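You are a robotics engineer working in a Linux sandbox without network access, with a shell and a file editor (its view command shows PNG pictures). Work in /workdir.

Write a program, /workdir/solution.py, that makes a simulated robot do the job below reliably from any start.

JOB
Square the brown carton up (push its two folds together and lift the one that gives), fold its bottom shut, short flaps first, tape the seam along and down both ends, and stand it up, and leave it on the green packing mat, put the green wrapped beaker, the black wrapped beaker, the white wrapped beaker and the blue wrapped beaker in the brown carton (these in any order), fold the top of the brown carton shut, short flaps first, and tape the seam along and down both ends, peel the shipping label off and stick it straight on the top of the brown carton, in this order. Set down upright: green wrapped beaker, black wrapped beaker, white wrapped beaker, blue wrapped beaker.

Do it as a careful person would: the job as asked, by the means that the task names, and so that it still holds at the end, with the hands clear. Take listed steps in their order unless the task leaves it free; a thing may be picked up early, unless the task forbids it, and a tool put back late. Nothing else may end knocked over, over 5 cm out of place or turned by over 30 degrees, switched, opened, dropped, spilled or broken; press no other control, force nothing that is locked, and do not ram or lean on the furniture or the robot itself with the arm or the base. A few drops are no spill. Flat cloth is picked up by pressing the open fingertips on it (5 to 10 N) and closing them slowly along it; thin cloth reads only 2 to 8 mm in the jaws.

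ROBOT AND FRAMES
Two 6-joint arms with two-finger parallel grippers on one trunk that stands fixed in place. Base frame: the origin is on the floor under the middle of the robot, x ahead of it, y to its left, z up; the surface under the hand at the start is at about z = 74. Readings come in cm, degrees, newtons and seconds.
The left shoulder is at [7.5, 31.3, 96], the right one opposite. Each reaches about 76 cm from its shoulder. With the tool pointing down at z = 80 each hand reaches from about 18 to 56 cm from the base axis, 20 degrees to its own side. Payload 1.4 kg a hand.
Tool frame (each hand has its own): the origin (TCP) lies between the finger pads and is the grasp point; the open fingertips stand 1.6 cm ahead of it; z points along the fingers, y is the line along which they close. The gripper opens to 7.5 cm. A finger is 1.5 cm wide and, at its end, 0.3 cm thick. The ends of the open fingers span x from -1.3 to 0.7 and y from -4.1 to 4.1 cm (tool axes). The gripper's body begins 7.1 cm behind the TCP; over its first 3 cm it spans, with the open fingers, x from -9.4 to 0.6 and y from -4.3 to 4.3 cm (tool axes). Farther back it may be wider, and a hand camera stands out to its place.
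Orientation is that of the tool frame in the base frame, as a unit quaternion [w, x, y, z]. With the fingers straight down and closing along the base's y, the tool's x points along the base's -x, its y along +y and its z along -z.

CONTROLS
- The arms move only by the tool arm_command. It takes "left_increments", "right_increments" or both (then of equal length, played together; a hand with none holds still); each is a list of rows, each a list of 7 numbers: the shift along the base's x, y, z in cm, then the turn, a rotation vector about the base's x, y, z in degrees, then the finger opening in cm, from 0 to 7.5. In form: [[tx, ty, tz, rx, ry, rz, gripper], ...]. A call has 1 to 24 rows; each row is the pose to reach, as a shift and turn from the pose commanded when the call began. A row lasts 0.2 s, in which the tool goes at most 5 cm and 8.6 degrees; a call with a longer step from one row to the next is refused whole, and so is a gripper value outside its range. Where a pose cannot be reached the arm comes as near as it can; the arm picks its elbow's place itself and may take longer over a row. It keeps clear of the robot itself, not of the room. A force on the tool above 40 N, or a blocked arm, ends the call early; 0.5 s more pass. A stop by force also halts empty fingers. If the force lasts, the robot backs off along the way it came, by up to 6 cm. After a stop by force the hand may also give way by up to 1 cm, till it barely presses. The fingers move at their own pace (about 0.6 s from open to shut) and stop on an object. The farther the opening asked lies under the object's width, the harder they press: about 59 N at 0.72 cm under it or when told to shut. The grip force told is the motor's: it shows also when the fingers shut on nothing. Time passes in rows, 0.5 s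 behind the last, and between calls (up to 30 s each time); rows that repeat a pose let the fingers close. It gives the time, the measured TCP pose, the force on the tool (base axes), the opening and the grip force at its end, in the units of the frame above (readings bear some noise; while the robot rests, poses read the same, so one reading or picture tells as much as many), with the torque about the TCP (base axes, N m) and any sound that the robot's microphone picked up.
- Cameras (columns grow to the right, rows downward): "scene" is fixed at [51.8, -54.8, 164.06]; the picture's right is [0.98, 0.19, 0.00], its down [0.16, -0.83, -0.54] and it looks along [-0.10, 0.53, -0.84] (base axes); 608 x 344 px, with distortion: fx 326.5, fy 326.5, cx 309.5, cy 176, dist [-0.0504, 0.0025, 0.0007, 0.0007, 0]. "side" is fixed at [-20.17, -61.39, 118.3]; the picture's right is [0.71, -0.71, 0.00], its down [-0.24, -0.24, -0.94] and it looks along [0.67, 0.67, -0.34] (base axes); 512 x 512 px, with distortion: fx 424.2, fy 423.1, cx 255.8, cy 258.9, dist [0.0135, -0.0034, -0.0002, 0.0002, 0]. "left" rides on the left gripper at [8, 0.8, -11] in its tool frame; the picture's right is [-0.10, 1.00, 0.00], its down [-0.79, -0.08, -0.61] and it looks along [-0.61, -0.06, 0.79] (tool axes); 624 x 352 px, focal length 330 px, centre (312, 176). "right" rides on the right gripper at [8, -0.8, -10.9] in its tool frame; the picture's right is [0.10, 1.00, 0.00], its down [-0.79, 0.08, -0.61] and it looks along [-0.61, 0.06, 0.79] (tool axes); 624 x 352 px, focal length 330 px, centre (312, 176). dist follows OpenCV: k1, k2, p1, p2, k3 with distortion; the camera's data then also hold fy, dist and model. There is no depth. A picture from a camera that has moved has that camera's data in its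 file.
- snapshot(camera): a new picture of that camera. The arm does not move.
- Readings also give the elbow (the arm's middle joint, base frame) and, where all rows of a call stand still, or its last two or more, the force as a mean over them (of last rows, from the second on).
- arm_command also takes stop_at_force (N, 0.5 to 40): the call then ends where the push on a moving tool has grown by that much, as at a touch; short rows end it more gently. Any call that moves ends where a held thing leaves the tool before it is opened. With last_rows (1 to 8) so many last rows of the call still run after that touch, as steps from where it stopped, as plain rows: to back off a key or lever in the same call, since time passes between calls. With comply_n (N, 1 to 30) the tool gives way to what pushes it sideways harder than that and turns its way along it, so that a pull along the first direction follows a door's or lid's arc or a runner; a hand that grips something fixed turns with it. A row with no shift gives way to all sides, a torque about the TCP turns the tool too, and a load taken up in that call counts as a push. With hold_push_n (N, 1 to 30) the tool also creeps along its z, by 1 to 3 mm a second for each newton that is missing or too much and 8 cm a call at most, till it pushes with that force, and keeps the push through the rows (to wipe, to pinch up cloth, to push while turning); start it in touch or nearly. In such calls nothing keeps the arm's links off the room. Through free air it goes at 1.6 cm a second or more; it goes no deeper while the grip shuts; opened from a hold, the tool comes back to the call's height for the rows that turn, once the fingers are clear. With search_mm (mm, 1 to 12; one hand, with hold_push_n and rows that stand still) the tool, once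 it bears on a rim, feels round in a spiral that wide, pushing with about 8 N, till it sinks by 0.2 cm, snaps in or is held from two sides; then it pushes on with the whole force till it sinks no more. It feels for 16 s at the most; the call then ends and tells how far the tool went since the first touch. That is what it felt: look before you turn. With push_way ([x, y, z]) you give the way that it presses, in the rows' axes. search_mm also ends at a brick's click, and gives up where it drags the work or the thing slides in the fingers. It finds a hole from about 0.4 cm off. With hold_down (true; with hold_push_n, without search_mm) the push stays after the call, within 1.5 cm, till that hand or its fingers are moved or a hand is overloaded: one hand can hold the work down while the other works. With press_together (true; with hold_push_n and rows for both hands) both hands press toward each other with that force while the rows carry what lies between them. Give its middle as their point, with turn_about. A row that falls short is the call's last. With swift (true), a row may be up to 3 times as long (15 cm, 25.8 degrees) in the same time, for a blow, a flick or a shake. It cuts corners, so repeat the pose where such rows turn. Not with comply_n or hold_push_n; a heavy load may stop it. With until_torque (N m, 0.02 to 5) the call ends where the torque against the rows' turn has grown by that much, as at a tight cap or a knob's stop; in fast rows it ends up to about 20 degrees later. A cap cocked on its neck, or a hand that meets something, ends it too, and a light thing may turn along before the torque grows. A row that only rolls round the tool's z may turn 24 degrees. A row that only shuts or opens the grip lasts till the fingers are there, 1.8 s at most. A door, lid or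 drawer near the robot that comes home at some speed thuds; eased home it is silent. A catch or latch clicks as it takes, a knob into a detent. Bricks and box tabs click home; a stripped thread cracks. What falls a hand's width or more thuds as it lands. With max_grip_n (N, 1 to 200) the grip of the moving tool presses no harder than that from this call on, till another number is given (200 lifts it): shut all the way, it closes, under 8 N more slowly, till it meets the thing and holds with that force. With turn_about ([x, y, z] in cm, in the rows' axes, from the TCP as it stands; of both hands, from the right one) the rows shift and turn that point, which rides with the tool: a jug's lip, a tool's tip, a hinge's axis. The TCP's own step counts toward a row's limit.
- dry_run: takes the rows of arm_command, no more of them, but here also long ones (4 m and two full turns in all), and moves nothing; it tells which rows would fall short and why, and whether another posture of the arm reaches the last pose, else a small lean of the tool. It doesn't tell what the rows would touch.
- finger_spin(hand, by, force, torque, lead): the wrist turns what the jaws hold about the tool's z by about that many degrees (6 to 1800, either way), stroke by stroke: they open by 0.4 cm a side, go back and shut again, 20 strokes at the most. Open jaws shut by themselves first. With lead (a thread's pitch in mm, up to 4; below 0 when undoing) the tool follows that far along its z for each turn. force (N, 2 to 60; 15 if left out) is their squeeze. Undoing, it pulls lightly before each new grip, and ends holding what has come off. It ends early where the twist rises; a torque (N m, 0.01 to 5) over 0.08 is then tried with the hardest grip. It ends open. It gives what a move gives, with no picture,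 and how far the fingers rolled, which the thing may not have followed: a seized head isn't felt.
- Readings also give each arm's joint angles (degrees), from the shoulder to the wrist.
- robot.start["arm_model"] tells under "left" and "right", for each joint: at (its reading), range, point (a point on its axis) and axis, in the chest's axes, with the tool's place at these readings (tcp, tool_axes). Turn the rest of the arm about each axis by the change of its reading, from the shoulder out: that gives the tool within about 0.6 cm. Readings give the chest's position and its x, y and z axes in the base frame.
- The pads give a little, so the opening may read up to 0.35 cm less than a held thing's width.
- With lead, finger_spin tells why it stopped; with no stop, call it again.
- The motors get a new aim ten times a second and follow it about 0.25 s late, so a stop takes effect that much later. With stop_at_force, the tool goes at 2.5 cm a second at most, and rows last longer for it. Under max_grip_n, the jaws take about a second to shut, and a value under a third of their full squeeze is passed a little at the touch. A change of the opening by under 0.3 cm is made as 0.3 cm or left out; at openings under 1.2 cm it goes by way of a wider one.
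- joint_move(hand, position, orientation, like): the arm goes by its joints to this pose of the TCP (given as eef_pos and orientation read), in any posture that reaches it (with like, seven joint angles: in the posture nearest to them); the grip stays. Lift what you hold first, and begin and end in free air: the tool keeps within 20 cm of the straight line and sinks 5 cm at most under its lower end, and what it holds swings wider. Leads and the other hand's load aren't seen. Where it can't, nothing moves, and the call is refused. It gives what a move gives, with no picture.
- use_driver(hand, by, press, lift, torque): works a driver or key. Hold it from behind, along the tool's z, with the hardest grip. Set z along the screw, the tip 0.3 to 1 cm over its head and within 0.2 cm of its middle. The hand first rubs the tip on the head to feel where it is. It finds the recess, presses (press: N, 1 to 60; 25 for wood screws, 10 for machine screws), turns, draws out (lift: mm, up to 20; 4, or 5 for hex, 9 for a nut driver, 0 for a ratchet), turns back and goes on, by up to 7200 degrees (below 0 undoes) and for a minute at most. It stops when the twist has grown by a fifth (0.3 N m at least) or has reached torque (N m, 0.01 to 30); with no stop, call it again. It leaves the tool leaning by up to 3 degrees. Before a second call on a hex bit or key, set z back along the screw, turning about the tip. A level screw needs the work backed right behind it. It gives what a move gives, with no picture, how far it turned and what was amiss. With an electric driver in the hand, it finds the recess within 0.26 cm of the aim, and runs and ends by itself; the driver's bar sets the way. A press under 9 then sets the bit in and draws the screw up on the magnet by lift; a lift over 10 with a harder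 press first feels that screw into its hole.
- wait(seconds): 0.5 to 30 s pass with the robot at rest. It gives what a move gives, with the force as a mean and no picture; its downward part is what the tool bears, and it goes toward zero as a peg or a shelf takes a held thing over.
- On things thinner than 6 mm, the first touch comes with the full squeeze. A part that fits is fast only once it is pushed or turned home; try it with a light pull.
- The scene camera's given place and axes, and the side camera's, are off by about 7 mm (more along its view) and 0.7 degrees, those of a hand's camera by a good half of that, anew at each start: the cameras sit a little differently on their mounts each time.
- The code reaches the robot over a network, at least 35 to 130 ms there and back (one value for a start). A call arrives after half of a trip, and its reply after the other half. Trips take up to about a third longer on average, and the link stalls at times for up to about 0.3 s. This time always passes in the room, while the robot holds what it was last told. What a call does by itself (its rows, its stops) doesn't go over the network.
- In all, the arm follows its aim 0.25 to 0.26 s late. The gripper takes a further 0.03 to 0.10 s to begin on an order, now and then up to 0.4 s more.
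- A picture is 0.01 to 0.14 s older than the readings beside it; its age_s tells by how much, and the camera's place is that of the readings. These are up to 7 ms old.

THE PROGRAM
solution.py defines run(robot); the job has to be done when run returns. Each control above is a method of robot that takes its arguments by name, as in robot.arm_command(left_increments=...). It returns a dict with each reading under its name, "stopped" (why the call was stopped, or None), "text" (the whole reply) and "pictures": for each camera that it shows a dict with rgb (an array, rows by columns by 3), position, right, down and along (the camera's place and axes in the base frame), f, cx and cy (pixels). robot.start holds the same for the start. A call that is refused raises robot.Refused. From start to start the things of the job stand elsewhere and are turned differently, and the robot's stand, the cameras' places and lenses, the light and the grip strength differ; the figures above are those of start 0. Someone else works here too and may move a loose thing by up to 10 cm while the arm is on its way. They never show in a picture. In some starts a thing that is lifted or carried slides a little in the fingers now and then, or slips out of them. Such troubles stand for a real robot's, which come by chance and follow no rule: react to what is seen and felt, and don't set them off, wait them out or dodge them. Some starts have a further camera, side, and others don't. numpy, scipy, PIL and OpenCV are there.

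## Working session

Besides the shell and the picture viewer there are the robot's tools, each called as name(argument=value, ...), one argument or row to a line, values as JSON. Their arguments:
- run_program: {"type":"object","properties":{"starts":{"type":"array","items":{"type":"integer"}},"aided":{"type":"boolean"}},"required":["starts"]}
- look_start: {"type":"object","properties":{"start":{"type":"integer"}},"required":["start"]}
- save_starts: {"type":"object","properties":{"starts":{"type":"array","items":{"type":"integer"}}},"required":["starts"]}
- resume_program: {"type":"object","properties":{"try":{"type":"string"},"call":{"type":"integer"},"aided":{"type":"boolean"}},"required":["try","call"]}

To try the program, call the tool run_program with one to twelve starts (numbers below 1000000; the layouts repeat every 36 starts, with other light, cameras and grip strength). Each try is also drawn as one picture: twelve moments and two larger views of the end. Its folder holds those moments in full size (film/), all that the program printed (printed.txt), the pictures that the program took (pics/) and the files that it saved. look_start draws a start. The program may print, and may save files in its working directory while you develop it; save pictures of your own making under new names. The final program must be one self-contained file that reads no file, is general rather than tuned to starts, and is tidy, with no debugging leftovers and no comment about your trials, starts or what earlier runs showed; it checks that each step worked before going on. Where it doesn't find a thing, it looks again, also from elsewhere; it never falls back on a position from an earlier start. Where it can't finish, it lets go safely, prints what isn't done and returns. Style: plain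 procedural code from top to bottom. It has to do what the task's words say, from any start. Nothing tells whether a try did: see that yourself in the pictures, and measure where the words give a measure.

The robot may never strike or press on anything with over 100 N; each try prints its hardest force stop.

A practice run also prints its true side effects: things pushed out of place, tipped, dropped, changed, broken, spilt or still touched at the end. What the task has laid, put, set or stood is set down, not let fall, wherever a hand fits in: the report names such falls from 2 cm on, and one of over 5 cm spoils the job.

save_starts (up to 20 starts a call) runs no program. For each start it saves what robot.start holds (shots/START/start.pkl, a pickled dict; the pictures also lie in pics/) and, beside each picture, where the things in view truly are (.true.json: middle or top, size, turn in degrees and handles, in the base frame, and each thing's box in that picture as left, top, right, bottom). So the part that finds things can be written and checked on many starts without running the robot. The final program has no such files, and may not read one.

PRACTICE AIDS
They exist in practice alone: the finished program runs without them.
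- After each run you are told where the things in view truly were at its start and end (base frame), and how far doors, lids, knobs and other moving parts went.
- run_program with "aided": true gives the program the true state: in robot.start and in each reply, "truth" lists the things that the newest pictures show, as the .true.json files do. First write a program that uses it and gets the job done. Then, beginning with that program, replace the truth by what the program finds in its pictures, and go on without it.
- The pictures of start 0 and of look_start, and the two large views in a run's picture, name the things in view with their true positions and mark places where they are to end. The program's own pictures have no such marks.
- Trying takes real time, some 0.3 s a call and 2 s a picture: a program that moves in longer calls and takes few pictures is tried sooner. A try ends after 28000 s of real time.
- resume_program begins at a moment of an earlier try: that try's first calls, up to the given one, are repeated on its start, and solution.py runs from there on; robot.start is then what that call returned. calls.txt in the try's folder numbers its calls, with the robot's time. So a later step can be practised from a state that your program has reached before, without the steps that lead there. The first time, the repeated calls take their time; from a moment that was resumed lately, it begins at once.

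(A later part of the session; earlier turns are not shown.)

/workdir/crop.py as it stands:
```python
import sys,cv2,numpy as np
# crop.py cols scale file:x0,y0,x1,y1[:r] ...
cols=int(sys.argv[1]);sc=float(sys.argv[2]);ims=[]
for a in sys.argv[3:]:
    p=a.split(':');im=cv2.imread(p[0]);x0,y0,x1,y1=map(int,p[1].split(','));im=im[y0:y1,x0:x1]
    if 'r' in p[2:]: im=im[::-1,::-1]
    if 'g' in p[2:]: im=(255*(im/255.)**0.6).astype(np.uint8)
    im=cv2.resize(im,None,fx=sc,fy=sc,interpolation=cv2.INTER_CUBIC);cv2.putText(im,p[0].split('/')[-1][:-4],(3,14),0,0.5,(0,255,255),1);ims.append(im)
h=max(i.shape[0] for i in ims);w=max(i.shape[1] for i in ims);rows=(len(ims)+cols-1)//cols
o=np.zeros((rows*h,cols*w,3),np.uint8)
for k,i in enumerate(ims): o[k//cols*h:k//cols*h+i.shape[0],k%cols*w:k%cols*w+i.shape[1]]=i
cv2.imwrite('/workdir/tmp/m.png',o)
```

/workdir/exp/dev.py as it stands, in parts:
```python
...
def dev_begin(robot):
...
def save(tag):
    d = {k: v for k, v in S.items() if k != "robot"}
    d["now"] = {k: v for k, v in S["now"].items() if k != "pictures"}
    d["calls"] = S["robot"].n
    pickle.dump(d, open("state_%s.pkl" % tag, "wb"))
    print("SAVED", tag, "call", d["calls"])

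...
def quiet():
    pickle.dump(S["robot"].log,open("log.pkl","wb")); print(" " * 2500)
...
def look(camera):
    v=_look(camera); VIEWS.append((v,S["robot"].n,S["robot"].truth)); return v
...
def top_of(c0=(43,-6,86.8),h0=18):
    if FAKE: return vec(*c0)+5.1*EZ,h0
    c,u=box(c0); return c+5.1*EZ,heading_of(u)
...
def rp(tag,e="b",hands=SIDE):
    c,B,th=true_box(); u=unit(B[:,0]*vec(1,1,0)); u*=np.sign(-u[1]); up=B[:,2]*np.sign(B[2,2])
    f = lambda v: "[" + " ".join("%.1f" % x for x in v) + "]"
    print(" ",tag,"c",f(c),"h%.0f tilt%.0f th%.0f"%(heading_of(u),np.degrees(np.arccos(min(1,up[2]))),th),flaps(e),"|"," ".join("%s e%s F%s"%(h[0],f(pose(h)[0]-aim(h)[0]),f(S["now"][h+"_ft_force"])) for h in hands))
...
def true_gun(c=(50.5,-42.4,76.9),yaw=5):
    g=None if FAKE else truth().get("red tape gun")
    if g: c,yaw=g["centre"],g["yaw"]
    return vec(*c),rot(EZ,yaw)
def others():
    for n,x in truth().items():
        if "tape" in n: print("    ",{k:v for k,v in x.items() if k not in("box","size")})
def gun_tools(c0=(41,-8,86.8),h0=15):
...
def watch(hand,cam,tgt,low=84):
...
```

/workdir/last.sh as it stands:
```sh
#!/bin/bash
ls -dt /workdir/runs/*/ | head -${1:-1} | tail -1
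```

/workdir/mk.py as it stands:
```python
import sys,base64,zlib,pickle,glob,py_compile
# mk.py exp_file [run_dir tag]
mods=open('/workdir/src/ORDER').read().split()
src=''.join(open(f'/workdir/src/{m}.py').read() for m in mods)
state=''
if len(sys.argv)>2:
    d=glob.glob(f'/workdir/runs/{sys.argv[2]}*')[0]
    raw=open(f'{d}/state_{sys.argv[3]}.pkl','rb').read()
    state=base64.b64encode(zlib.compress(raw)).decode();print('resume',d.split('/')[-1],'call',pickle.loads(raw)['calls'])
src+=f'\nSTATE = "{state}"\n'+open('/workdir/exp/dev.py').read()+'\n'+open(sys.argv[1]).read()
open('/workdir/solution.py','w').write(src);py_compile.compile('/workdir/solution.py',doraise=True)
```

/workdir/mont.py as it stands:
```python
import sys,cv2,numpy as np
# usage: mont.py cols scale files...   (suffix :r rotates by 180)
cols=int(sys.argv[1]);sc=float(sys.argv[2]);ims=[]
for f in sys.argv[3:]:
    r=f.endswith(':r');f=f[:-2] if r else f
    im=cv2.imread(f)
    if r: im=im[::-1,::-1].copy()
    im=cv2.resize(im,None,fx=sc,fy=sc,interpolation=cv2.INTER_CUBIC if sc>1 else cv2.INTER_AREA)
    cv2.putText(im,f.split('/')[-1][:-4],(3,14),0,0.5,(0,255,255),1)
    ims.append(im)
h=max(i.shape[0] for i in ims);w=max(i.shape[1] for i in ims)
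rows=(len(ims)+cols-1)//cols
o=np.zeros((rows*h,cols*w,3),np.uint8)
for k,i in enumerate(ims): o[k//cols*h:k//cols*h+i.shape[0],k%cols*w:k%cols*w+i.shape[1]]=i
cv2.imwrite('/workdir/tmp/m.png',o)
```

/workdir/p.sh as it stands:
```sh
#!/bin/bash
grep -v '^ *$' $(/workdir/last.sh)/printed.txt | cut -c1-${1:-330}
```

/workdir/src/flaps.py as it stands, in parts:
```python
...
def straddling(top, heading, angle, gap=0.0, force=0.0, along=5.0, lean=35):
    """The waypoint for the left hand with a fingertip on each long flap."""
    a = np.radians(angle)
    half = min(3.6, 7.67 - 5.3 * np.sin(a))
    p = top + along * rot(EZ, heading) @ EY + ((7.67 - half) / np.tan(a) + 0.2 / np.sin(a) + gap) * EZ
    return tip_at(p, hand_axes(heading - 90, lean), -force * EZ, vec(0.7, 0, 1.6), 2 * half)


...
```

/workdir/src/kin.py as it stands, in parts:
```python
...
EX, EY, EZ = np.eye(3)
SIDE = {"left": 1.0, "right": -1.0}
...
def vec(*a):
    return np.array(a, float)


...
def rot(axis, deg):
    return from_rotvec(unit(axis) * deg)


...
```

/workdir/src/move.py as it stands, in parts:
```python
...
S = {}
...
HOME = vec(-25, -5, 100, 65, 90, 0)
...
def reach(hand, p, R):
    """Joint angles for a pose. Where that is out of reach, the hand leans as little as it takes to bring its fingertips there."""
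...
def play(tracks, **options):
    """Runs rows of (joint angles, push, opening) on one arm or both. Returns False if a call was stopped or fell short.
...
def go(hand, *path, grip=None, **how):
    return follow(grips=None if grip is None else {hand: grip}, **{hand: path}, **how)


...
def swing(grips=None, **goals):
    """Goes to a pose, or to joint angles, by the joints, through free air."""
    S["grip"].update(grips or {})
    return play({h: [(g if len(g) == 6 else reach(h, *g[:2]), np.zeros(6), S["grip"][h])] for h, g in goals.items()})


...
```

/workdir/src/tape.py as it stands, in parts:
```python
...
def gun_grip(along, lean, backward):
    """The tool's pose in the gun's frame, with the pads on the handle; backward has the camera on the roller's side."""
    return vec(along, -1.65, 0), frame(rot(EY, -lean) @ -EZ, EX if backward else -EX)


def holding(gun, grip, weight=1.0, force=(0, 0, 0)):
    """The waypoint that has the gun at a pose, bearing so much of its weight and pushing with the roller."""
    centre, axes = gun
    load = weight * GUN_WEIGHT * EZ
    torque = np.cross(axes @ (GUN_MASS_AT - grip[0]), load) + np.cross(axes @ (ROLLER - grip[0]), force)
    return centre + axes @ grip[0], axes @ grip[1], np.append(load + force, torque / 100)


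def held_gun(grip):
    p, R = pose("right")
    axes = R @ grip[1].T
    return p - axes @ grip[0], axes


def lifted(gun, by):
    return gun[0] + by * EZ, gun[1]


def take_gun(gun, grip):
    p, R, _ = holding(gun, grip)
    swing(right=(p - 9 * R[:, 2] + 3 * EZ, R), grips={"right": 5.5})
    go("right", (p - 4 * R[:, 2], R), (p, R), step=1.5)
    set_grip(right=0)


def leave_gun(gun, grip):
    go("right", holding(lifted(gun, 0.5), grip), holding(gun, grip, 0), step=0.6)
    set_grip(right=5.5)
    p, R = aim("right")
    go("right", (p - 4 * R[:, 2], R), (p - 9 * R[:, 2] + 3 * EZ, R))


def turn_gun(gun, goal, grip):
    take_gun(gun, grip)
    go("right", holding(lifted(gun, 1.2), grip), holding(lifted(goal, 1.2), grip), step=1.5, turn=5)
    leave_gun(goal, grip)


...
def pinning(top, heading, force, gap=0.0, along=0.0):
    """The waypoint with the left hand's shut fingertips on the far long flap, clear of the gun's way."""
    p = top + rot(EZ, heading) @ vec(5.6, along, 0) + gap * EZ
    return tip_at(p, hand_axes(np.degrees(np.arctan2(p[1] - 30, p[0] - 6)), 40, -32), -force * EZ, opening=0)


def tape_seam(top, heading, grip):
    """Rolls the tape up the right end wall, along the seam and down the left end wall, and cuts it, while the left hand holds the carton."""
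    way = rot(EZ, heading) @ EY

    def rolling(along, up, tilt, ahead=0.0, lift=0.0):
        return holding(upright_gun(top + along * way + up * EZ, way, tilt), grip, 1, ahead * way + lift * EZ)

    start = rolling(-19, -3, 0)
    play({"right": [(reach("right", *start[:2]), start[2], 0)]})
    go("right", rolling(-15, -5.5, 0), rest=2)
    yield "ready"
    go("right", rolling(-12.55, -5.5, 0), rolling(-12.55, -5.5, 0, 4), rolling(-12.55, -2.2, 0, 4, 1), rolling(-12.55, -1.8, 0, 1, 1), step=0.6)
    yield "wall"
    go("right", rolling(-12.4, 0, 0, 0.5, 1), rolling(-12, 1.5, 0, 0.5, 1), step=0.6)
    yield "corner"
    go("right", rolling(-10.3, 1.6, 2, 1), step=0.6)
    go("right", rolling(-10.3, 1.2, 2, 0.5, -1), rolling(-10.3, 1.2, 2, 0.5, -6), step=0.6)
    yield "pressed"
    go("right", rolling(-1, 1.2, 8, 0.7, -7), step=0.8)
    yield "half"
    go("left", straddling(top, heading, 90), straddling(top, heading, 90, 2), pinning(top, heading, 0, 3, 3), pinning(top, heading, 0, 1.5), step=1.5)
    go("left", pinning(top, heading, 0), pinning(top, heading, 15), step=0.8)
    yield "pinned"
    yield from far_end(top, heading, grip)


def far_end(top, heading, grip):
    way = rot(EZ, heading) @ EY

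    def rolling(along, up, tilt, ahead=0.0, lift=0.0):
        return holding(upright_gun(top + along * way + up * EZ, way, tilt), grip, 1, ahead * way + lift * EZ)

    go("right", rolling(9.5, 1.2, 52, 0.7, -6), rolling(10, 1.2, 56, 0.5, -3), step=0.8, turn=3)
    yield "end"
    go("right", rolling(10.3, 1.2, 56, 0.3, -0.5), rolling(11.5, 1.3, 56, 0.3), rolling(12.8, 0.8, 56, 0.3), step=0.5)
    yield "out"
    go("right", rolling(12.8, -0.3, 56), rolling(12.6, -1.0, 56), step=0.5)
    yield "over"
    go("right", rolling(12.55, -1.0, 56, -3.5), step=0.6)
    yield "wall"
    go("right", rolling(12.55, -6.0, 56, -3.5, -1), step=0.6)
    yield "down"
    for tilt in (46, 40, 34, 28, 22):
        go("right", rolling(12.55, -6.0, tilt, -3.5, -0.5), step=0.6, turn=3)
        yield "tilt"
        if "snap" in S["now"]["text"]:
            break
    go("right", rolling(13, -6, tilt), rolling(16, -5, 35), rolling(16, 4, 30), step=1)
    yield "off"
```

resume_program(
  try="065_start1",
  call=168,
  aided=true,
)

```text
start 1: the program ran to its end; ended at 416 s after 13 calls; force stops 0; side effects: carton back bottom is still touched; pc gun is still touched; picture: runs/066_start1/film.png
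truly, at the start (base frame, cm): brown carton middle [45.6, -1.2, 74.4], turned -87.0 degrees; green packing mat top [42.5, -5.0, 74.2], turned -90.0 degrees; green wrapped beaker middle [39.5, 22.9, 77.6], turned 113.0 degrees; brown carton inside top [41.1, -1.4, 82.0], turned -87.0 degrees; black wrapped beaker middle [30.7, 34.4, 77.6], turned -84.0 degrees; white wrapped beaker middle [49.7, 40.9, 77.6], turned -169.0 degrees; blue wrapped beaker middle [38.9, 33.4, 77.6], turned 131.0 degrees; shipping label middle [60.2, 26.6, 81.5], turned -99.0 degrees; brown carton left bottom flap middle [37.0, 2.0, 75.0], turned to 0.0 degrees (shut 90.0, open 0.0); brown carton front bottom flap middle [36.7, -1.6, 74.4], turned to 0.0 degrees (shut 90.0, open 0.0); brown carton left wall middle [45.4, 2.3, 75.0], turned to 2.0 degrees (shut 90.0, open 0.0); brown carton back bottom flap middle [37.4, -16.5, 75.3], turned to 0.0 degrees (shut 90.0, open 0.0); brown carton back wall middle [46.3, -16.1, 75.3], turned to 178.0 degrees (shut 90.0, open 0.0); brown carton left top flap middle [53.9, 2.7, 75.0], turned to 0.0 degrees (shut 90.0, open 0.0); brown carton front top flap middle [54.5, -0.8, 74.4], turned to 0.0 degrees (shut 90.0, open 0.0); brown carton right wall middle [46.5, -19.7, 74.6], turned to 2.0 degrees (shut 90.0, open 0.0)
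truly, at the end (base frame, cm): brown carton middle [38.4, -15.4, 86.8], turned -42.0 degrees; green wrapped beaker middle [39.5, 22.9, 77.6], turned 113.0 degrees; brown carton inside top [43.5, -9.7, 91.3], turned -42.0 degrees; black wrapped beaker middle [30.7, 34.4, 77.6], turned -84.0 degrees; white wrapped beaker middle [49.7, 40.9, 77.6], turned -169.0 degrees; blue wrapped beaker middle [38.9, 33.4, 77.6], turned 131.0 degrees; shipping label middle [60.2, 26.6, 81.5], turned -99.0 degrees; brown carton back bottom flap middle [46.5, -7.2, 92.2], turned to 86.2 degrees (shut 90.0, open 0.0); brown carton back wall middle [49.1, -4.4, 86.8], turned to 92.6 degrees (shut 90.0, open 0.0); red tape gun middle [28.9, 2.7, 110.5], turned -41.0 degrees; brown carton left bottom flap middle [38.1, -5.1, 91.5], turned to 89.6 degrees (shut 90.0, open 0.0); brown carton front bottom flap middle [40.9, -12.6, 92.1], turned to 86.7 degrees (shut 90.0, open 0.0); brown carton right bottom flap middle [49.3, -14.7, 91.5], turned to 89.6 degrees (shut 90.0, open 0.0); brown carton left wall middle [35.4, -2.5, 86.8], turned to 87.4 degrees (shut 90.0, open 0.0); brown carton back top flap middle [49.1, -4.4, 78.0], turned to -0.2 degrees (shut 90.0, open 0.0); brown carton right wall middle [52.1, -17.3, 86.8], turned to 87.4 degrees (shut 90.0, open 0.0)
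truly, parts that move: brown carton left bottom flap turns from 90 (shut) to 0 (open) degrees: 0 at the start, 0 to 89.8 on the way, 89.6 at the end; brown carton front bottom flap turns from 90 (shut) to 0 (open) degrees: 0 at the start, 0 to 90.1 on the way, 86.7 at the end; brown carton left wall turns from 90 (shut) to 0 (open) degrees: 2 at the start, 2 to 87.4 on the way, 87.4 at the end; brown carton back bottom flap turns from 90 (shut) to 0 (open) degrees: 0 at the start, 0 to 89.8 on the way, 86.2 at the end; brown carton back wall turns from 90 (shut) to 0 (open) degrees: 178 at the start, 92.6 to 178 on the way, 92.6 at the end; brown carton left top flap turns from 90 (shut) to 0 (open) degrees: 0 at the start, 0 to 0 on the way, -0 at the end; brown carton front top flap turns from 90 (shut) to 0 (open) degrees: 0 at the start, 0 to 0 on the way, 0 at the end; brown carton right wall turns from 90 (shut) to 0 (open) degrees: 2 at the start, 2 to 87.4 on the way, 87.4 at the end
```

```bash
cd /workdir && ./p.sh; d=$(./last.sh)/pics; python3 mont.py 2 1 $(ls $d/*side.png | tail -2)
```

```text
   #170 heard: rip, rip
   #171 heard: rip, rip
end u9.9 s0.3 z1.7 a56 F -0.2 -1.1 1.6    c [43.8 -9.8 86.8] h48 tilt0 th87 b=86 f=87 l=90 r=90 | 
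out u13.1 s0.1 z0.5 a56 F -0.8 0.2 -2.5    c [43.8 -9.8 86.8] h48 tilt0 th87 b=86 f=87 l=90 r=90 | 
over u12.7 s-0.1 z-1.2 a56 F 1.3 0.7 -2.9    c [43.8 -9.8 86.8] h48 tilt0 th87 b=86 f=87 l=90 r=90 | 
   #174 heard: rip
wall u12.4 s-0.1 z-1.1 a56 F 3.8 -1.3 -3.5    c [43.8 -9.8 86.8] h48 tilt0 th87 b=86 f=87 l=90 r=90 | 
down u12.5 s-0.4 z-6.5 a55 F 2.6 -1.4 -3.0    c [43.8 -9.9 86.8] h48 tilt0 th87 b=86 f=87 l=90 r=90 | 
tilt u12.3 s-0.1 z-6.3 a46 F 3.8 -0.3 -5.4    c [43.8 -9.9 86.8] h48 tilt0 th87 b=86 f=87 l=90 r=90 | 
   #178 heard: snap
tilt u12.4 s0.1 z-6.1 a40 F 4.8 0.3 -3.4    c [43.8 -9.9 86.8] h48 tilt0 th87 b=86 f=87 l=90 r=90 | 
off u16.1 s0.3 z3.9 a30 F 1.1 -0.1 -3.7    c [43.7 -9.9 86.8] h48 tilt0 th87 b=86 f=87 l=90 r=90 | 
SAVED taped call 181
```

View /workdir/tmp/m.png

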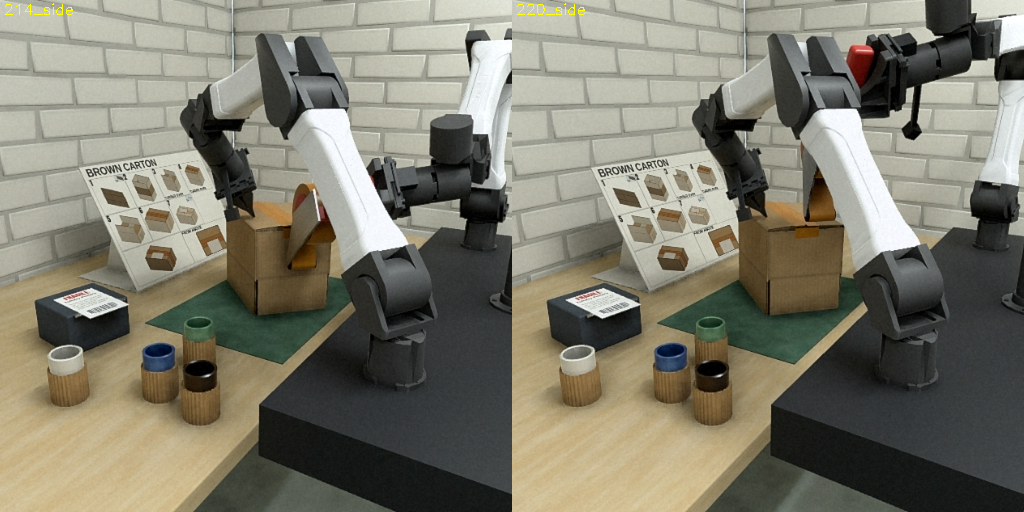

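```bash
cd /workdir; d=runs/066_start1/pics; python3 crop.py 2 4 $d/214_side.png:220,170,360,320 $d/220_side.png:220,170,360,320
```

```text
(no output)
```

View /workdir/tmp/m.png

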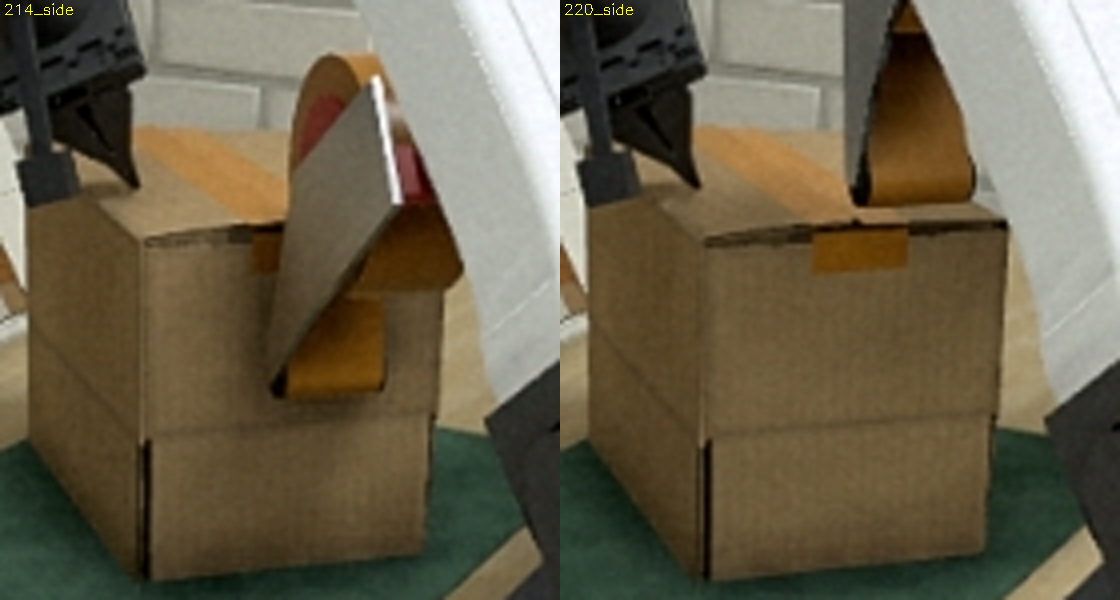

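```bash
cd /workdir && cat > exp/e24.py <<'E'
def run(robot):
    dev_begin(robot)
    look("scene")
    rev=gun_grip(-5.0,20,True)
    top,h,way,w,tell=gun_tools((43,-9,86.8),45)
    def tw(tag):
        tell(tag,False); A=held_gun(rev)[1]; print("     twist %.1f roll %.1f"%(np.degrees(A[:,2]@way),np.degrees(A[2,2])))
    for tag in far_end(top,h,rev):
        tw(tag)
        if tag=="wall": break
    save("wall"); look("side")
    for z,f in ((-2.5,3.5),(-3.5,5),(-4.5,6.5),(-6.5,6.5)):
        go("right",w(12.55,z+1,56,-f,-1),w(12.55,z,56,-f,-1),step=0.4); tw("f%.1f"%f); look("side")
    for a in (46,40,34):
        go("right",w(12.55,-6.5,a,-5,-0.5),step=0.6,turn=3); tw("tilt")
        if "snap" in S["now"]["text"]: break
    go("right",w(13,-6,a),w(16,-5,35),w(16,4,30),step=1)
    look("scene"); look("side"); save("taped")
    quiet()
E
python3 mk.py exp/e24.py 065 pinned && python3 fake.py | tail -1
```

```text
resume 065_start1 call 168
fake ok
```

resume_program(
  try="065_start1",
  call=168,
  aided=true,
)

```text
start 1: the program ran to its end; ended at 421 s after 20 calls; force stops 0; side effects: carton back bottom is still touched; pc gun is still touched; picture: runs/067_start1/film.png
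truly, at the start (base frame, cm): brown carton middle [45.6, -1.2, 74.4], turned -87.0 degrees; green packing mat top [42.5, -5.0, 74.2], turned -90.0 degrees; green wrapped beaker middle [39.5, 22.9, 77.6], turned 113.0 degrees; brown carton inside top [41.1, -1.4, 82.0], turned -87.0 degrees; black wrapped beaker middle [30.7, 34.4, 77.6], turned -84.0 degrees; white wrapped beaker middle [49.7, 40.9, 77.6], turned -169.0 degrees; blue wrapped beaker middle [38.9, 33.4, 77.6], turned 131.0 degrees; shipping label middle [60.2, 26.6, 81.5], turned -99.0 degrees; brown carton left bottom flap middle [37.0, 2.0, 75.0], turned to 0.0 degrees (shut 90.0, open 0.0); brown carton front bottom flap middle [36.7, -1.6, 74.4], turned to 0.0 degrees (shut 90.0, open 0.0); brown carton left wall middle [45.4, 2.3, 75.0], turned to 2.0 degrees (shut 90.0, open 0.0); brown carton back bottom flap middle [37.4, -16.5, 75.3], turned to 0.0 degrees (shut 90.0, open 0.0); brown carton back wall middle [46.3, -16.1, 75.3], turned to 178.0 degrees (shut 90.0, open 0.0); brown carton left top flap middle [53.9, 2.7, 75.0], turned to 0.0 degrees (shut 90.0, open 0.0); brown carton front top flap middle [54.5, -0.8, 74.4], turned to 0.0 degrees (shut 90.0, open 0.0); brown carton right wall middle [46.5, -19.7, 74.6], turned to 2.0 degrees (shut 90.0, open 0.0)
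truly, at the end (base frame, cm): brown carton middle [38.3, -15.4, 86.8], turned -42.0 degrees; green wrapped beaker middle [39.5, 22.9, 77.6], turned 113.0 degrees; brown carton inside top [43.4, -9.7, 91.3], turned -42.0 degrees; black wrapped beaker middle [30.7, 34.4, 77.6], turned -84.0 degrees; white wrapped beaker middle [49.7, 40.9, 77.6], turned -169.0 degrees; blue wrapped beaker middle [38.9, 33.4, 77.6], turned 131.0 degrees; shipping label middle [60.2, 26.6, 81.5], turned -99.0 degrees; brown carton back bottom flap middle [46.5, -7.2, 92.2], turned to 86.2 degrees (shut 90.0, open 0.0); brown carton back wall middle [49.0, -4.4, 86.8], turned to 92.6 degrees (shut 90.0, open 0.0); red tape gun middle [28.8, 2.7, 110.4], turned -41.0 degrees; brown carton left bottom flap middle [38.1, -5.1, 91.5], turned to 89.6 degrees (shut 90.0, open 0.0); brown carton front bottom flap middle [40.9, -12.6, 92.1], turned to 86.7 degrees (shut 90.0, open 0.0); brown carton right bottom flap middle [49.3, -14.7, 91.5], turned to 89.6 degrees (shut 90.0, open 0.0); brown carton left wall middle [35.3, -2.5, 86.8], turned to 87.4 degrees (shut 90.0, open 0.0); brown carton back top flap middle [49.1, -4.4, 78.0], turned to -0.3 degrees (shut 90.0, open 0.0); brown carton right wall middle [52.1, -17.4, 86.8], turned to 87.4 degrees (shut 90.0, open 0.0)
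truly, parts that move: brown carton left bottom flap turns from 90 (shut) to 0 (open) degrees: 0 at the start, 0 to 89.6 on the way, 89.6 at the end; brown carton front bottom flap turns from 90 (shut) to 0 (open) degrees: 0 at the start, 0 to 86.7 on the way, 86.7 at the end; brown carton left wall turns from 90 (shut) to 0 (open) degrees: 2 at the start, 2 to 87.4 on the way, 87.4 at the end; brown carton back bottom flap turns from 90 (shut) to 0 (open) degrees: 0 at the start, 0 to 86.2 on the way, 86.2 at the end; brown carton back wall turns from 90 (shut) to 0 (open) degrees: 178 at the start, 92.6 to 178 on the way, 92.6 at the end; brown carton left top flap turns from 90 (shut) to 0 (open) degrees: 0 at the start, 0 to 0 on the way, 0 at the end; brown carton front top flap turns from 90 (shut) to 0 (open) degrees: 0 at the start, 0 to 0 on the way, 0 at the end; brown carton right wall turns from 90 (shut) to 0 (open) degrees: 2 at the start, 2 to 87.4 on the way, 87.4 at the end
```

```bash
cd /workdir && ./p.sh 110; d=$(./last.sh)/pics; python3 crop.py 3 3 $(for f in $(ls $d/*side.png | tail -6); do echo $f:220,170,360,320; done)
```

```text
   #170 heard: rip
   #171 heard: rip, rip
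end u9.9 s0.4 z1.8 a56 F -0.1 -1.0 1.2    c [43.8 -9.8 86.8] h48 tilt0 th87 b=86 f=87 l=90 r=90 | 
     twist -0.1 roll -1.5
out u13.2 s0.2 z0.5 a55 F -0.4 -0.4 -4.5    c [43.8 -9.8 86.8] h48 tilt0 th87 b=86 f=87 l=90 r=90 | 
     twist -0.3 roll -1.2
over u12.7 s-0.1 z-1.2 a56 F 1.6 0.9 -2.7    c [43.8 -9.8 86.8] h48 tilt0 th87 b=86 f=87 l=90 r=90 | 
     twist 0.5 roll -1.2
wall u12.3 s-0.0 z-1.0 a56 F 3.1 -1.4 -3.4    c [43.8 -9.8 86.8] h48 tilt0 th87 b=86 f=87 l=90 r=90 | 
     twist 0.7 roll -1.3
SAVED wall call 174
f3.5 u12.5 s-0.3 z-3.0 a55 F 3.1 -0.7 -3.1    c [43.8 -9.9 86.8] h48 tilt0 th87 b=86 f=87 l=90 r=90 | 
     twist 0.7 roll -0.9
   #178 heard: snap, rip
f5.0 u12.3 s-0.3 z-3.8 a56 F 5.1 -0.8 -2.6    c [43.8 -9.9 86.8] h48 tilt0 th87 b=86 f=87 l=90 r=90 | 
     twist 0.7 roll -1.2
f6.5 u12.2 s-0.2 z-4.4 a56 F 7.3 0.2 -1.6    c [43.8 -9.9 86.8] h48 tilt0 th87 b=86 f=87 l=90 r=90 | 
     twist 0.9 roll -1.2
f6.5 u12.3 s-0.2 z-6.7 a56 F 6.6 0.2 -2.7    c [43.8 -9.9 86.8] h48 tilt0 th87 b=86 f=87 l=90 r=90 | 
     twist 0.9 roll -1.4
tilt u12.2 s-0.3 z-6.8 a46 F 5.3 -1.0 -5.3    c [43.8 -9.9 86.8] h48 tilt0 th87 b=86 f=87 l=90 r=90 | 
     twist 1.8 roll -1.1
   #185 heard: snap
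tilt u12.2 s0.1 z-6.1 a41 F 6.9 -0.5 -4.1    c [43.8 -9.9 86.8] h48 tilt0 th87 b=86 f=87 l=90 r=90 | 
     twist 1.0 roll -1.5
SAVED taped call 188
```

View /workdir/tmp/m.png

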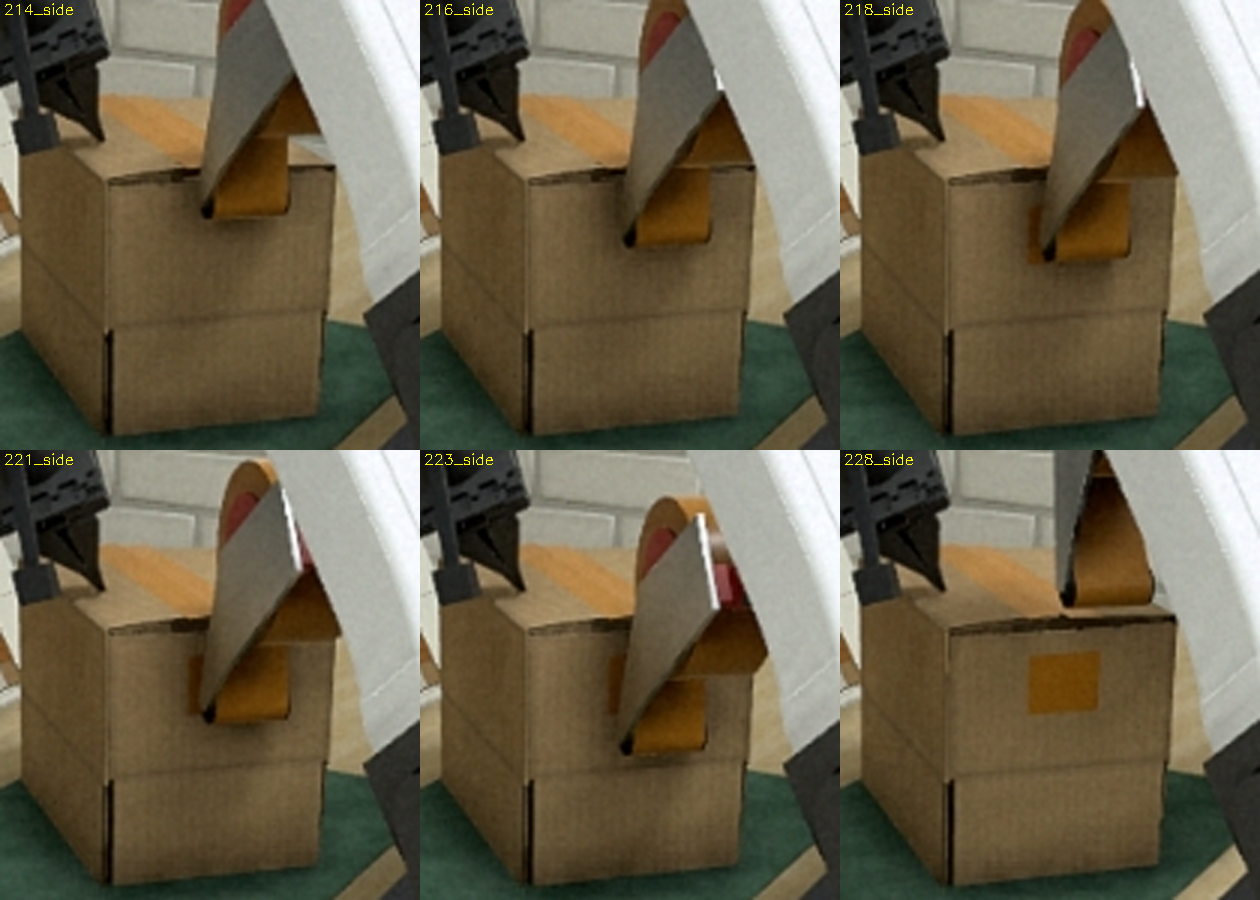

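```bash
cd /workdir && python3 - <<'E'
s=open('src/tape.py').read()
s=s.replace('''rolling(-12.55, -5.5, 0), rolling(-12.55, -5.5, 0, 4), rolling(-12.55, -2.2, 0, 4, 1), rolling(-12.55, -1.8, 0, 1, 1), step=0.6)''','''rolling(-12.55, -5.5, 0), rolling(-12.55, -5.5, 0, 3), rolling(-12.55, -5.5, 0, 6), rolling(-12.55, -1.6, 0, 6, 1), rolling(-12.55, -1.5, 0, 3, 1), rolling(-12.55, -1.3, 0, 0.5, 1), step=0.5)''')
s=s.replace('''    go("right", rolling(12.8, -0.3, 56), rolling(12.6, -1.0, 56), step=0.5)''','''    go("right", rolling(12.8, 0, 56), rolling(12.6, -0.6, 56), step=0.5)''')
s=s.replace('''go("right", rolling(12.55, -1.0, 56, -3.5), step=0.6)''','''go("right", rolling(12.55, -0.7, 56, -3), rolling(12.55, -0.8, 56, -6.5), step=0.6)''')
s=s.replace('''rolling(12.55, -6.0, 56, -3.5, -1), step=0.6)''','''rolling(12.55, -6.0, 56, -6.5, -1), step=0.5)''')
s=s.replace('''rolling(12.55, -6.0, tilt, -3.5, -0.5)''','''rolling(12.55, -6.0, tilt, -5, -0.5)''').replace("(46, 40, 34, 28, 22)","(44, 38, 32, 26)")
a=s.index('    yield from far_end'); b=s.index('    go("right", rolling(9.5, 1.2, 52')
s=s[:a]+s[b:]
s=s.replace('''rolling(9.5, 1.2, 52, 0.7, -6), rolling(10, 1.2, 56, 0.5, -3)''','''rolling(9.8, 1.2, 54, 0.7, -7), rolling(10.1, 1.2, 56, 0.5, -4)''')
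open('src/tape.py','w').write(s)
E
cat > exp/e23.py <<'E'
def run(robot):
    dev_begin(robot)
    look("scene")
    top,h=top_of((43,-9,86.8),45)
    go("left",straddling(top,h,90,0,18,4.5))
    gun=true_gun()
    nat,rev=gun_grip(-5.5,12,False),gun_grip(-5.0,20,True)
    A=rot(EZ,55); goal=(vec(43,-48,76.9)-A@nat[0],A)
    turn_gun(gun,goal,nat); look("scene")
    gun=true_gun(goal[0],55)
    take_gun(gun,rev)
    go("right",holding(lifted(gun,2),rev),holding(lifted(gun,12),rev),step=1.5,rest=3)
    look("scene"); save("gun")
    top,h,way,w,tell=gun_tools((43,-9,86.8),45)
    for tag in tape_seam(top,h,rev):
        tell(tag,False)
    save("taped")
    go("left",pinning(top,h,0),pinning(top,h,0,8))
    swing(left=HOME,grips={"left":7.5})
    p=holding(lifted(gun,14),rev); go("right",w(8,8,20),w(-15,6,0)); play({"right":[(reach("right",*p[:2]),p[2],0)]})
    go("right",holding(lifted(gun,3),rev)); leave_gun(gun,rev)
    look("scene"); others(); rp("end"); save("bottom")
    for hand,s in SIDE.items():
        watch(hand,top+s*way*30+vec(-4*(s<0),0,12),top+s*way*11-3*EZ); look(hand); swing(**{hand:HOME})
    look("side"); look("scene")
    quiet()
E
python3 mk.py exp/e23.py 064 held && python3 fake.py | tail -3 | cut -c1-300
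```

```text
resume 064_start1 call 138
ready u-16.8 s2.3 z-2.0 a5 F 1.3 0.2 -0.5 wall u-14.2 s2.6 z3.4 a5 F 1.3 0.2 -0.5 corner u-12.8 s2.4 z6.0 a4 F 1.3 0.2 -0.5 pressed u-9.7 s-1.2 z-0.8 a1 F 1.3 0.2 -0.5 half u0.4 s-2.1 z-1.0 a6 F 1.3 0.2 -0.5 pinned u0.4 s-2.1 z-1.0 a6 F 1.3 0.2 -0.5 end u11.5 s1.1 z1.1 a53 F 1.3 0.2 -0.5 out u12.7 s
fake ok
```

resume_program(
  try="064_start1",
  call=138,
  aided=true,
)

```text
start 1: the program ran to its end; ended at 463 s after 56 calls; force stops 0; side effects: none; picture: runs/068_start1/film.png
truly, at the start (base frame, cm): brown carton middle [45.6, -1.2, 74.4], turned -87.0 degrees; green packing mat top [42.5, -5.0, 74.2], turned -90.0 degrees; green wrapped beaker middle [39.5, 22.9, 77.6], turned 113.0 degrees; brown carton inside top [41.1, -1.4, 82.0], turned -87.0 degrees; black wrapped beaker middle [30.7, 34.4, 77.6], turned -84.0 degrees; white wrapped beaker middle [49.7, 40.9, 77.6], turned -169.0 degrees; blue wrapped beaker middle [38.9, 33.4, 77.6], turned 131.0 degrees; shipping label middle [60.2, 26.6, 81.5], turned -99.0 degrees; brown carton left bottom flap middle [37.0, 2.0, 75.0], turned to 0.0 degrees (shut 90.0, open 0.0); brown carton front bottom flap middle [36.7, -1.6, 74.4], turned to 0.0 degrees (shut 90.0, open 0.0); brown carton left wall middle [45.4, 2.3, 75.0], turned to 2.0 degrees (shut 90.0, open 0.0); brown carton back bottom flap middle [37.4, -16.5, 75.3], turned to 0.0 degrees (shut 90.0, open 0.0); brown carton back wall middle [46.3, -16.1, 75.3], turned to 178.0 degrees (shut 90.0, open 0.0); brown carton left top flap middle [53.9, 2.7, 75.0], turned to 0.0 degrees (shut 90.0, open 0.0); brown carton front top flap middle [54.5, -0.8, 74.4], turned to 0.0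 degrees (shut 90.0, open 0.0); brown carton right wall middle [46.5, -19.7, 74.6], turned to 2.0 degrees (shut 90.0, open 0.0)
truly, at the end (base frame, cm): brown carton middle [27.4, -11.1, 86.8], turned -59.0 degrees; green packing mat top [42.5, -5.0, 74.2], turned -90.0 degrees; green wrapped beaker middle [39.5, 22.9, 77.6], turned 113.0 degrees; brown carton inside top [33.9, -7.1, 91.3], turned -59.0 degrees; black wrapped beaker middle [30.7, 34.4, 77.6], turned -84.0 degrees; white wrapped beaker middle [49.7, 40.9, 77.6], turned -169.0 degrees; blue wrapped beaker middle [38.9, 33.4, 77.6], turned 131.0 degrees; shipping label middle [60.2, 26.6, 81.5], turned -99.0 degrees; red tape gun middle [44.3, -42.1, 76.9], turned 55.0 degrees; brown carton right wall middle [39.9, -16.9, 86.8], turned to 87.8 degrees (shut 90.0, open 0.0); brown carton right bottom flap middle [38.0, -13.5, 91.6], turned to 88.6 degrees (shut 90.0, open 0.0); brown carton front bottom flap middle [28.6, -10.3, 95.5], turned to 21.4 degrees (shut 90.0, open 0.0); brown carton right top flap middle [39.9, -16.9, 78.3], turned to 0.0 degrees (shut 90.0, open 0.0); brown carton back bottom flap middle [38.2, -5.1, 94.3], turned to 51.7 degrees (shut 90.0, open 0.0); brown carton left wall middle [28.3, 2.3, 86.8], turned to 87.8 degrees (shut 90.0, open 0.0); label feeder middle [62.8, 26.2, 77.7], turned -99.0 degrees
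truly, parts that move: brown carton left bottom flap turns from 90 (shut) to 0 (open) degrees: 0 at the start, 0 to 90.3 on the way, 87.6 at the end; brown carton front bottom flap turns from 90 (shut) to 0 (open) degrees: 0 at the start, 0 to 90.1 on the way, 21.4 at the end; brown carton left wall turns from 90 (shut) to 0 (open) degrees: 2 at the start, 2 to 88.7 on the way, 87.8 at the end; brown carton back bottom flap turns from 90 (shut) to 0 (open) degrees: 0 at the start, 0 to 90.4 on the way, 51.7 at the end; brown carton back wall turns from 90 (shut) to 0 (open) degrees: 178 at the start, 91.3 to 178 on the way, 92.2 at the end; brown carton left top flap turns from 90 (shut) to 0 (open) degrees: 0 at the start, 0 to 0 on the way, -0 at the end; brown carton front top flap turns from 90 (shut) to 0 (open) degrees: 0 at the start, 0 to 2.3 on the way, 1.5 at the end; brown carton right wall turns from 90 (shut) to 0 (open) degrees: 2 at the start, 2 to 88.7 on the way, 87.8 at the end
```

```bash
cd /workdir && ./p.sh 150; d=$(./last.sh)/pics; python3 mont.py 2 1 $(ls $d/*.png | tail -4)
```

```text
   #140 stopped in row 4 (left hand): the arm was blocked (hand on something outside); the commanded pose is now the measured one
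SAVED gun call 154
ready u-14.5 s-0.2 z-6.1 a-1 F -1.1 1.0 -3.2    c [43.8 -9.5 86.8] h48 tilt0 th87 b=74 f=75 l=90 r=89 | 
   #158 heard: rip, rip
wall u-12.2 s0.1 z-1.3 a-0 F -1.0 0.7 -3.2    c [43.2 -9.0 86.8] h49 tilt0 th89 b=76 f=77 l=89 r=89 | 
corner u-11.5 s0.2 z1.6 a-0 F 0.7 -1.2 -4.3    c [43.2 -9.0 86.8] h49 tilt0 th89 b=76 f=77 l=89 r=89 | 
pressed u-11.9 s-1.9 z-1.7 a3 F -3.1 -0.8 -4.0    c [43.2 -9.0 86.8] h49 tilt0 th89 b=76 f=77 l=89 r=89 | 
half u-7.9 s-4.2 z-2.2 a15 F -7.9 -1.1 -2.7    c [40.6 -7.5 86.8] h39 tilt0 th87 b=80 f=81 l=90 r=89 | 
pinned u-0.9 s-4.5 z-3.8 a6 F -3.3 -0.1 -1.9    c [37.9 -1.1 86.8] h28 tilt0 th87 b=90 f=53 l=90 r=90 | 
end u3.3 s-7.2 z1.6 a65 F -12.9 -4.5 -3.7    c [36.2 -1.0 86.8] h22 tilt0 th87 b=90 f=32 l=90 r=90 | 
   #167 heard: snap
out u11.8 s-0.4 z2.0 a58 F -1.5 -0.8 -2.6    c [36.2 -0.0 86.8] h15 tilt0 th87 b=90 f=16 l=90 r=90 | 
over u11.9 s0.5 z1.8 a57 F -1.1 0.7 1.8    c [36.2 -0.0 86.8] h15 tilt0 th87 b=90 f=21 l=90 r=90 | 
wall u8.1 s-2.1 z2.7 a64 F -0.4 2.3 0.7    c [36.2 -0.0 86.8] h15 tilt0 th87 b=90 f=19 l=90 r=90 | 
down u6.9 s-2.0 z1.2 a68 F 0.5 3.1 10.7    c [35.5 -0.2 86.8] h15 tilt0 th87 b=90 f=46 l=90 r=90 | 
tilt u5.3 s-2.5 z0.9 a57 F -0.1 0.6 5.1    c [36.5 0.1 86.8] h15 tilt0 th87 b=90 f=37 l=90 r=90 | 
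tilt u4.7 s-1.9 z0.8 a51 F 0.2 -0.2 4.9    c [37.2 0.3 86.7] h15 tilt1 th87 b=90 f=37 l=90 r=90 | 
tilt u4.2 s-1.3 z0.7 a45 F 1.5 -0.9 4.9    c [37.8 0.4 86.6] h15 tilt1 th87 b=90 f=37 l=90 r=90 | 
tilt u3.8 s-0.4 z0.9 a39 F 2.2 -3.3 6.7    c [37.8 0.4 86.6] h15 tilt2 th87 b=90 f=37 l=90 r=90 | 
off u15.4 s0.7 z4.5 a31 F -2.2 1.7 -6.0    c [37.8 0.4 86.6] h15 tilt2 th87 b=90 f=4 l=90 r=90 | 
SAVED taped call 175
     {'name': 'red tape gun', 'centre': [44.3, -42.1, 76.9], 'yaw': 55.0, 'tilt': 0, 'foot_top_z': [74.0, 79.8], 'handles': [[40.4, -50.8, 76.9]]}
  end c [36.0 -0.1 86.8] h14 tilt0 th88 b=53 l=88 r=88 | l e[-1.9 1.2 -1.9] F[0.0 0.9 0.6] r e[-0.2 0.2 -0.4] F[-0.3 0.3 -0.2]
SAVED bottom call 186
poor view -22.419639763070855
```

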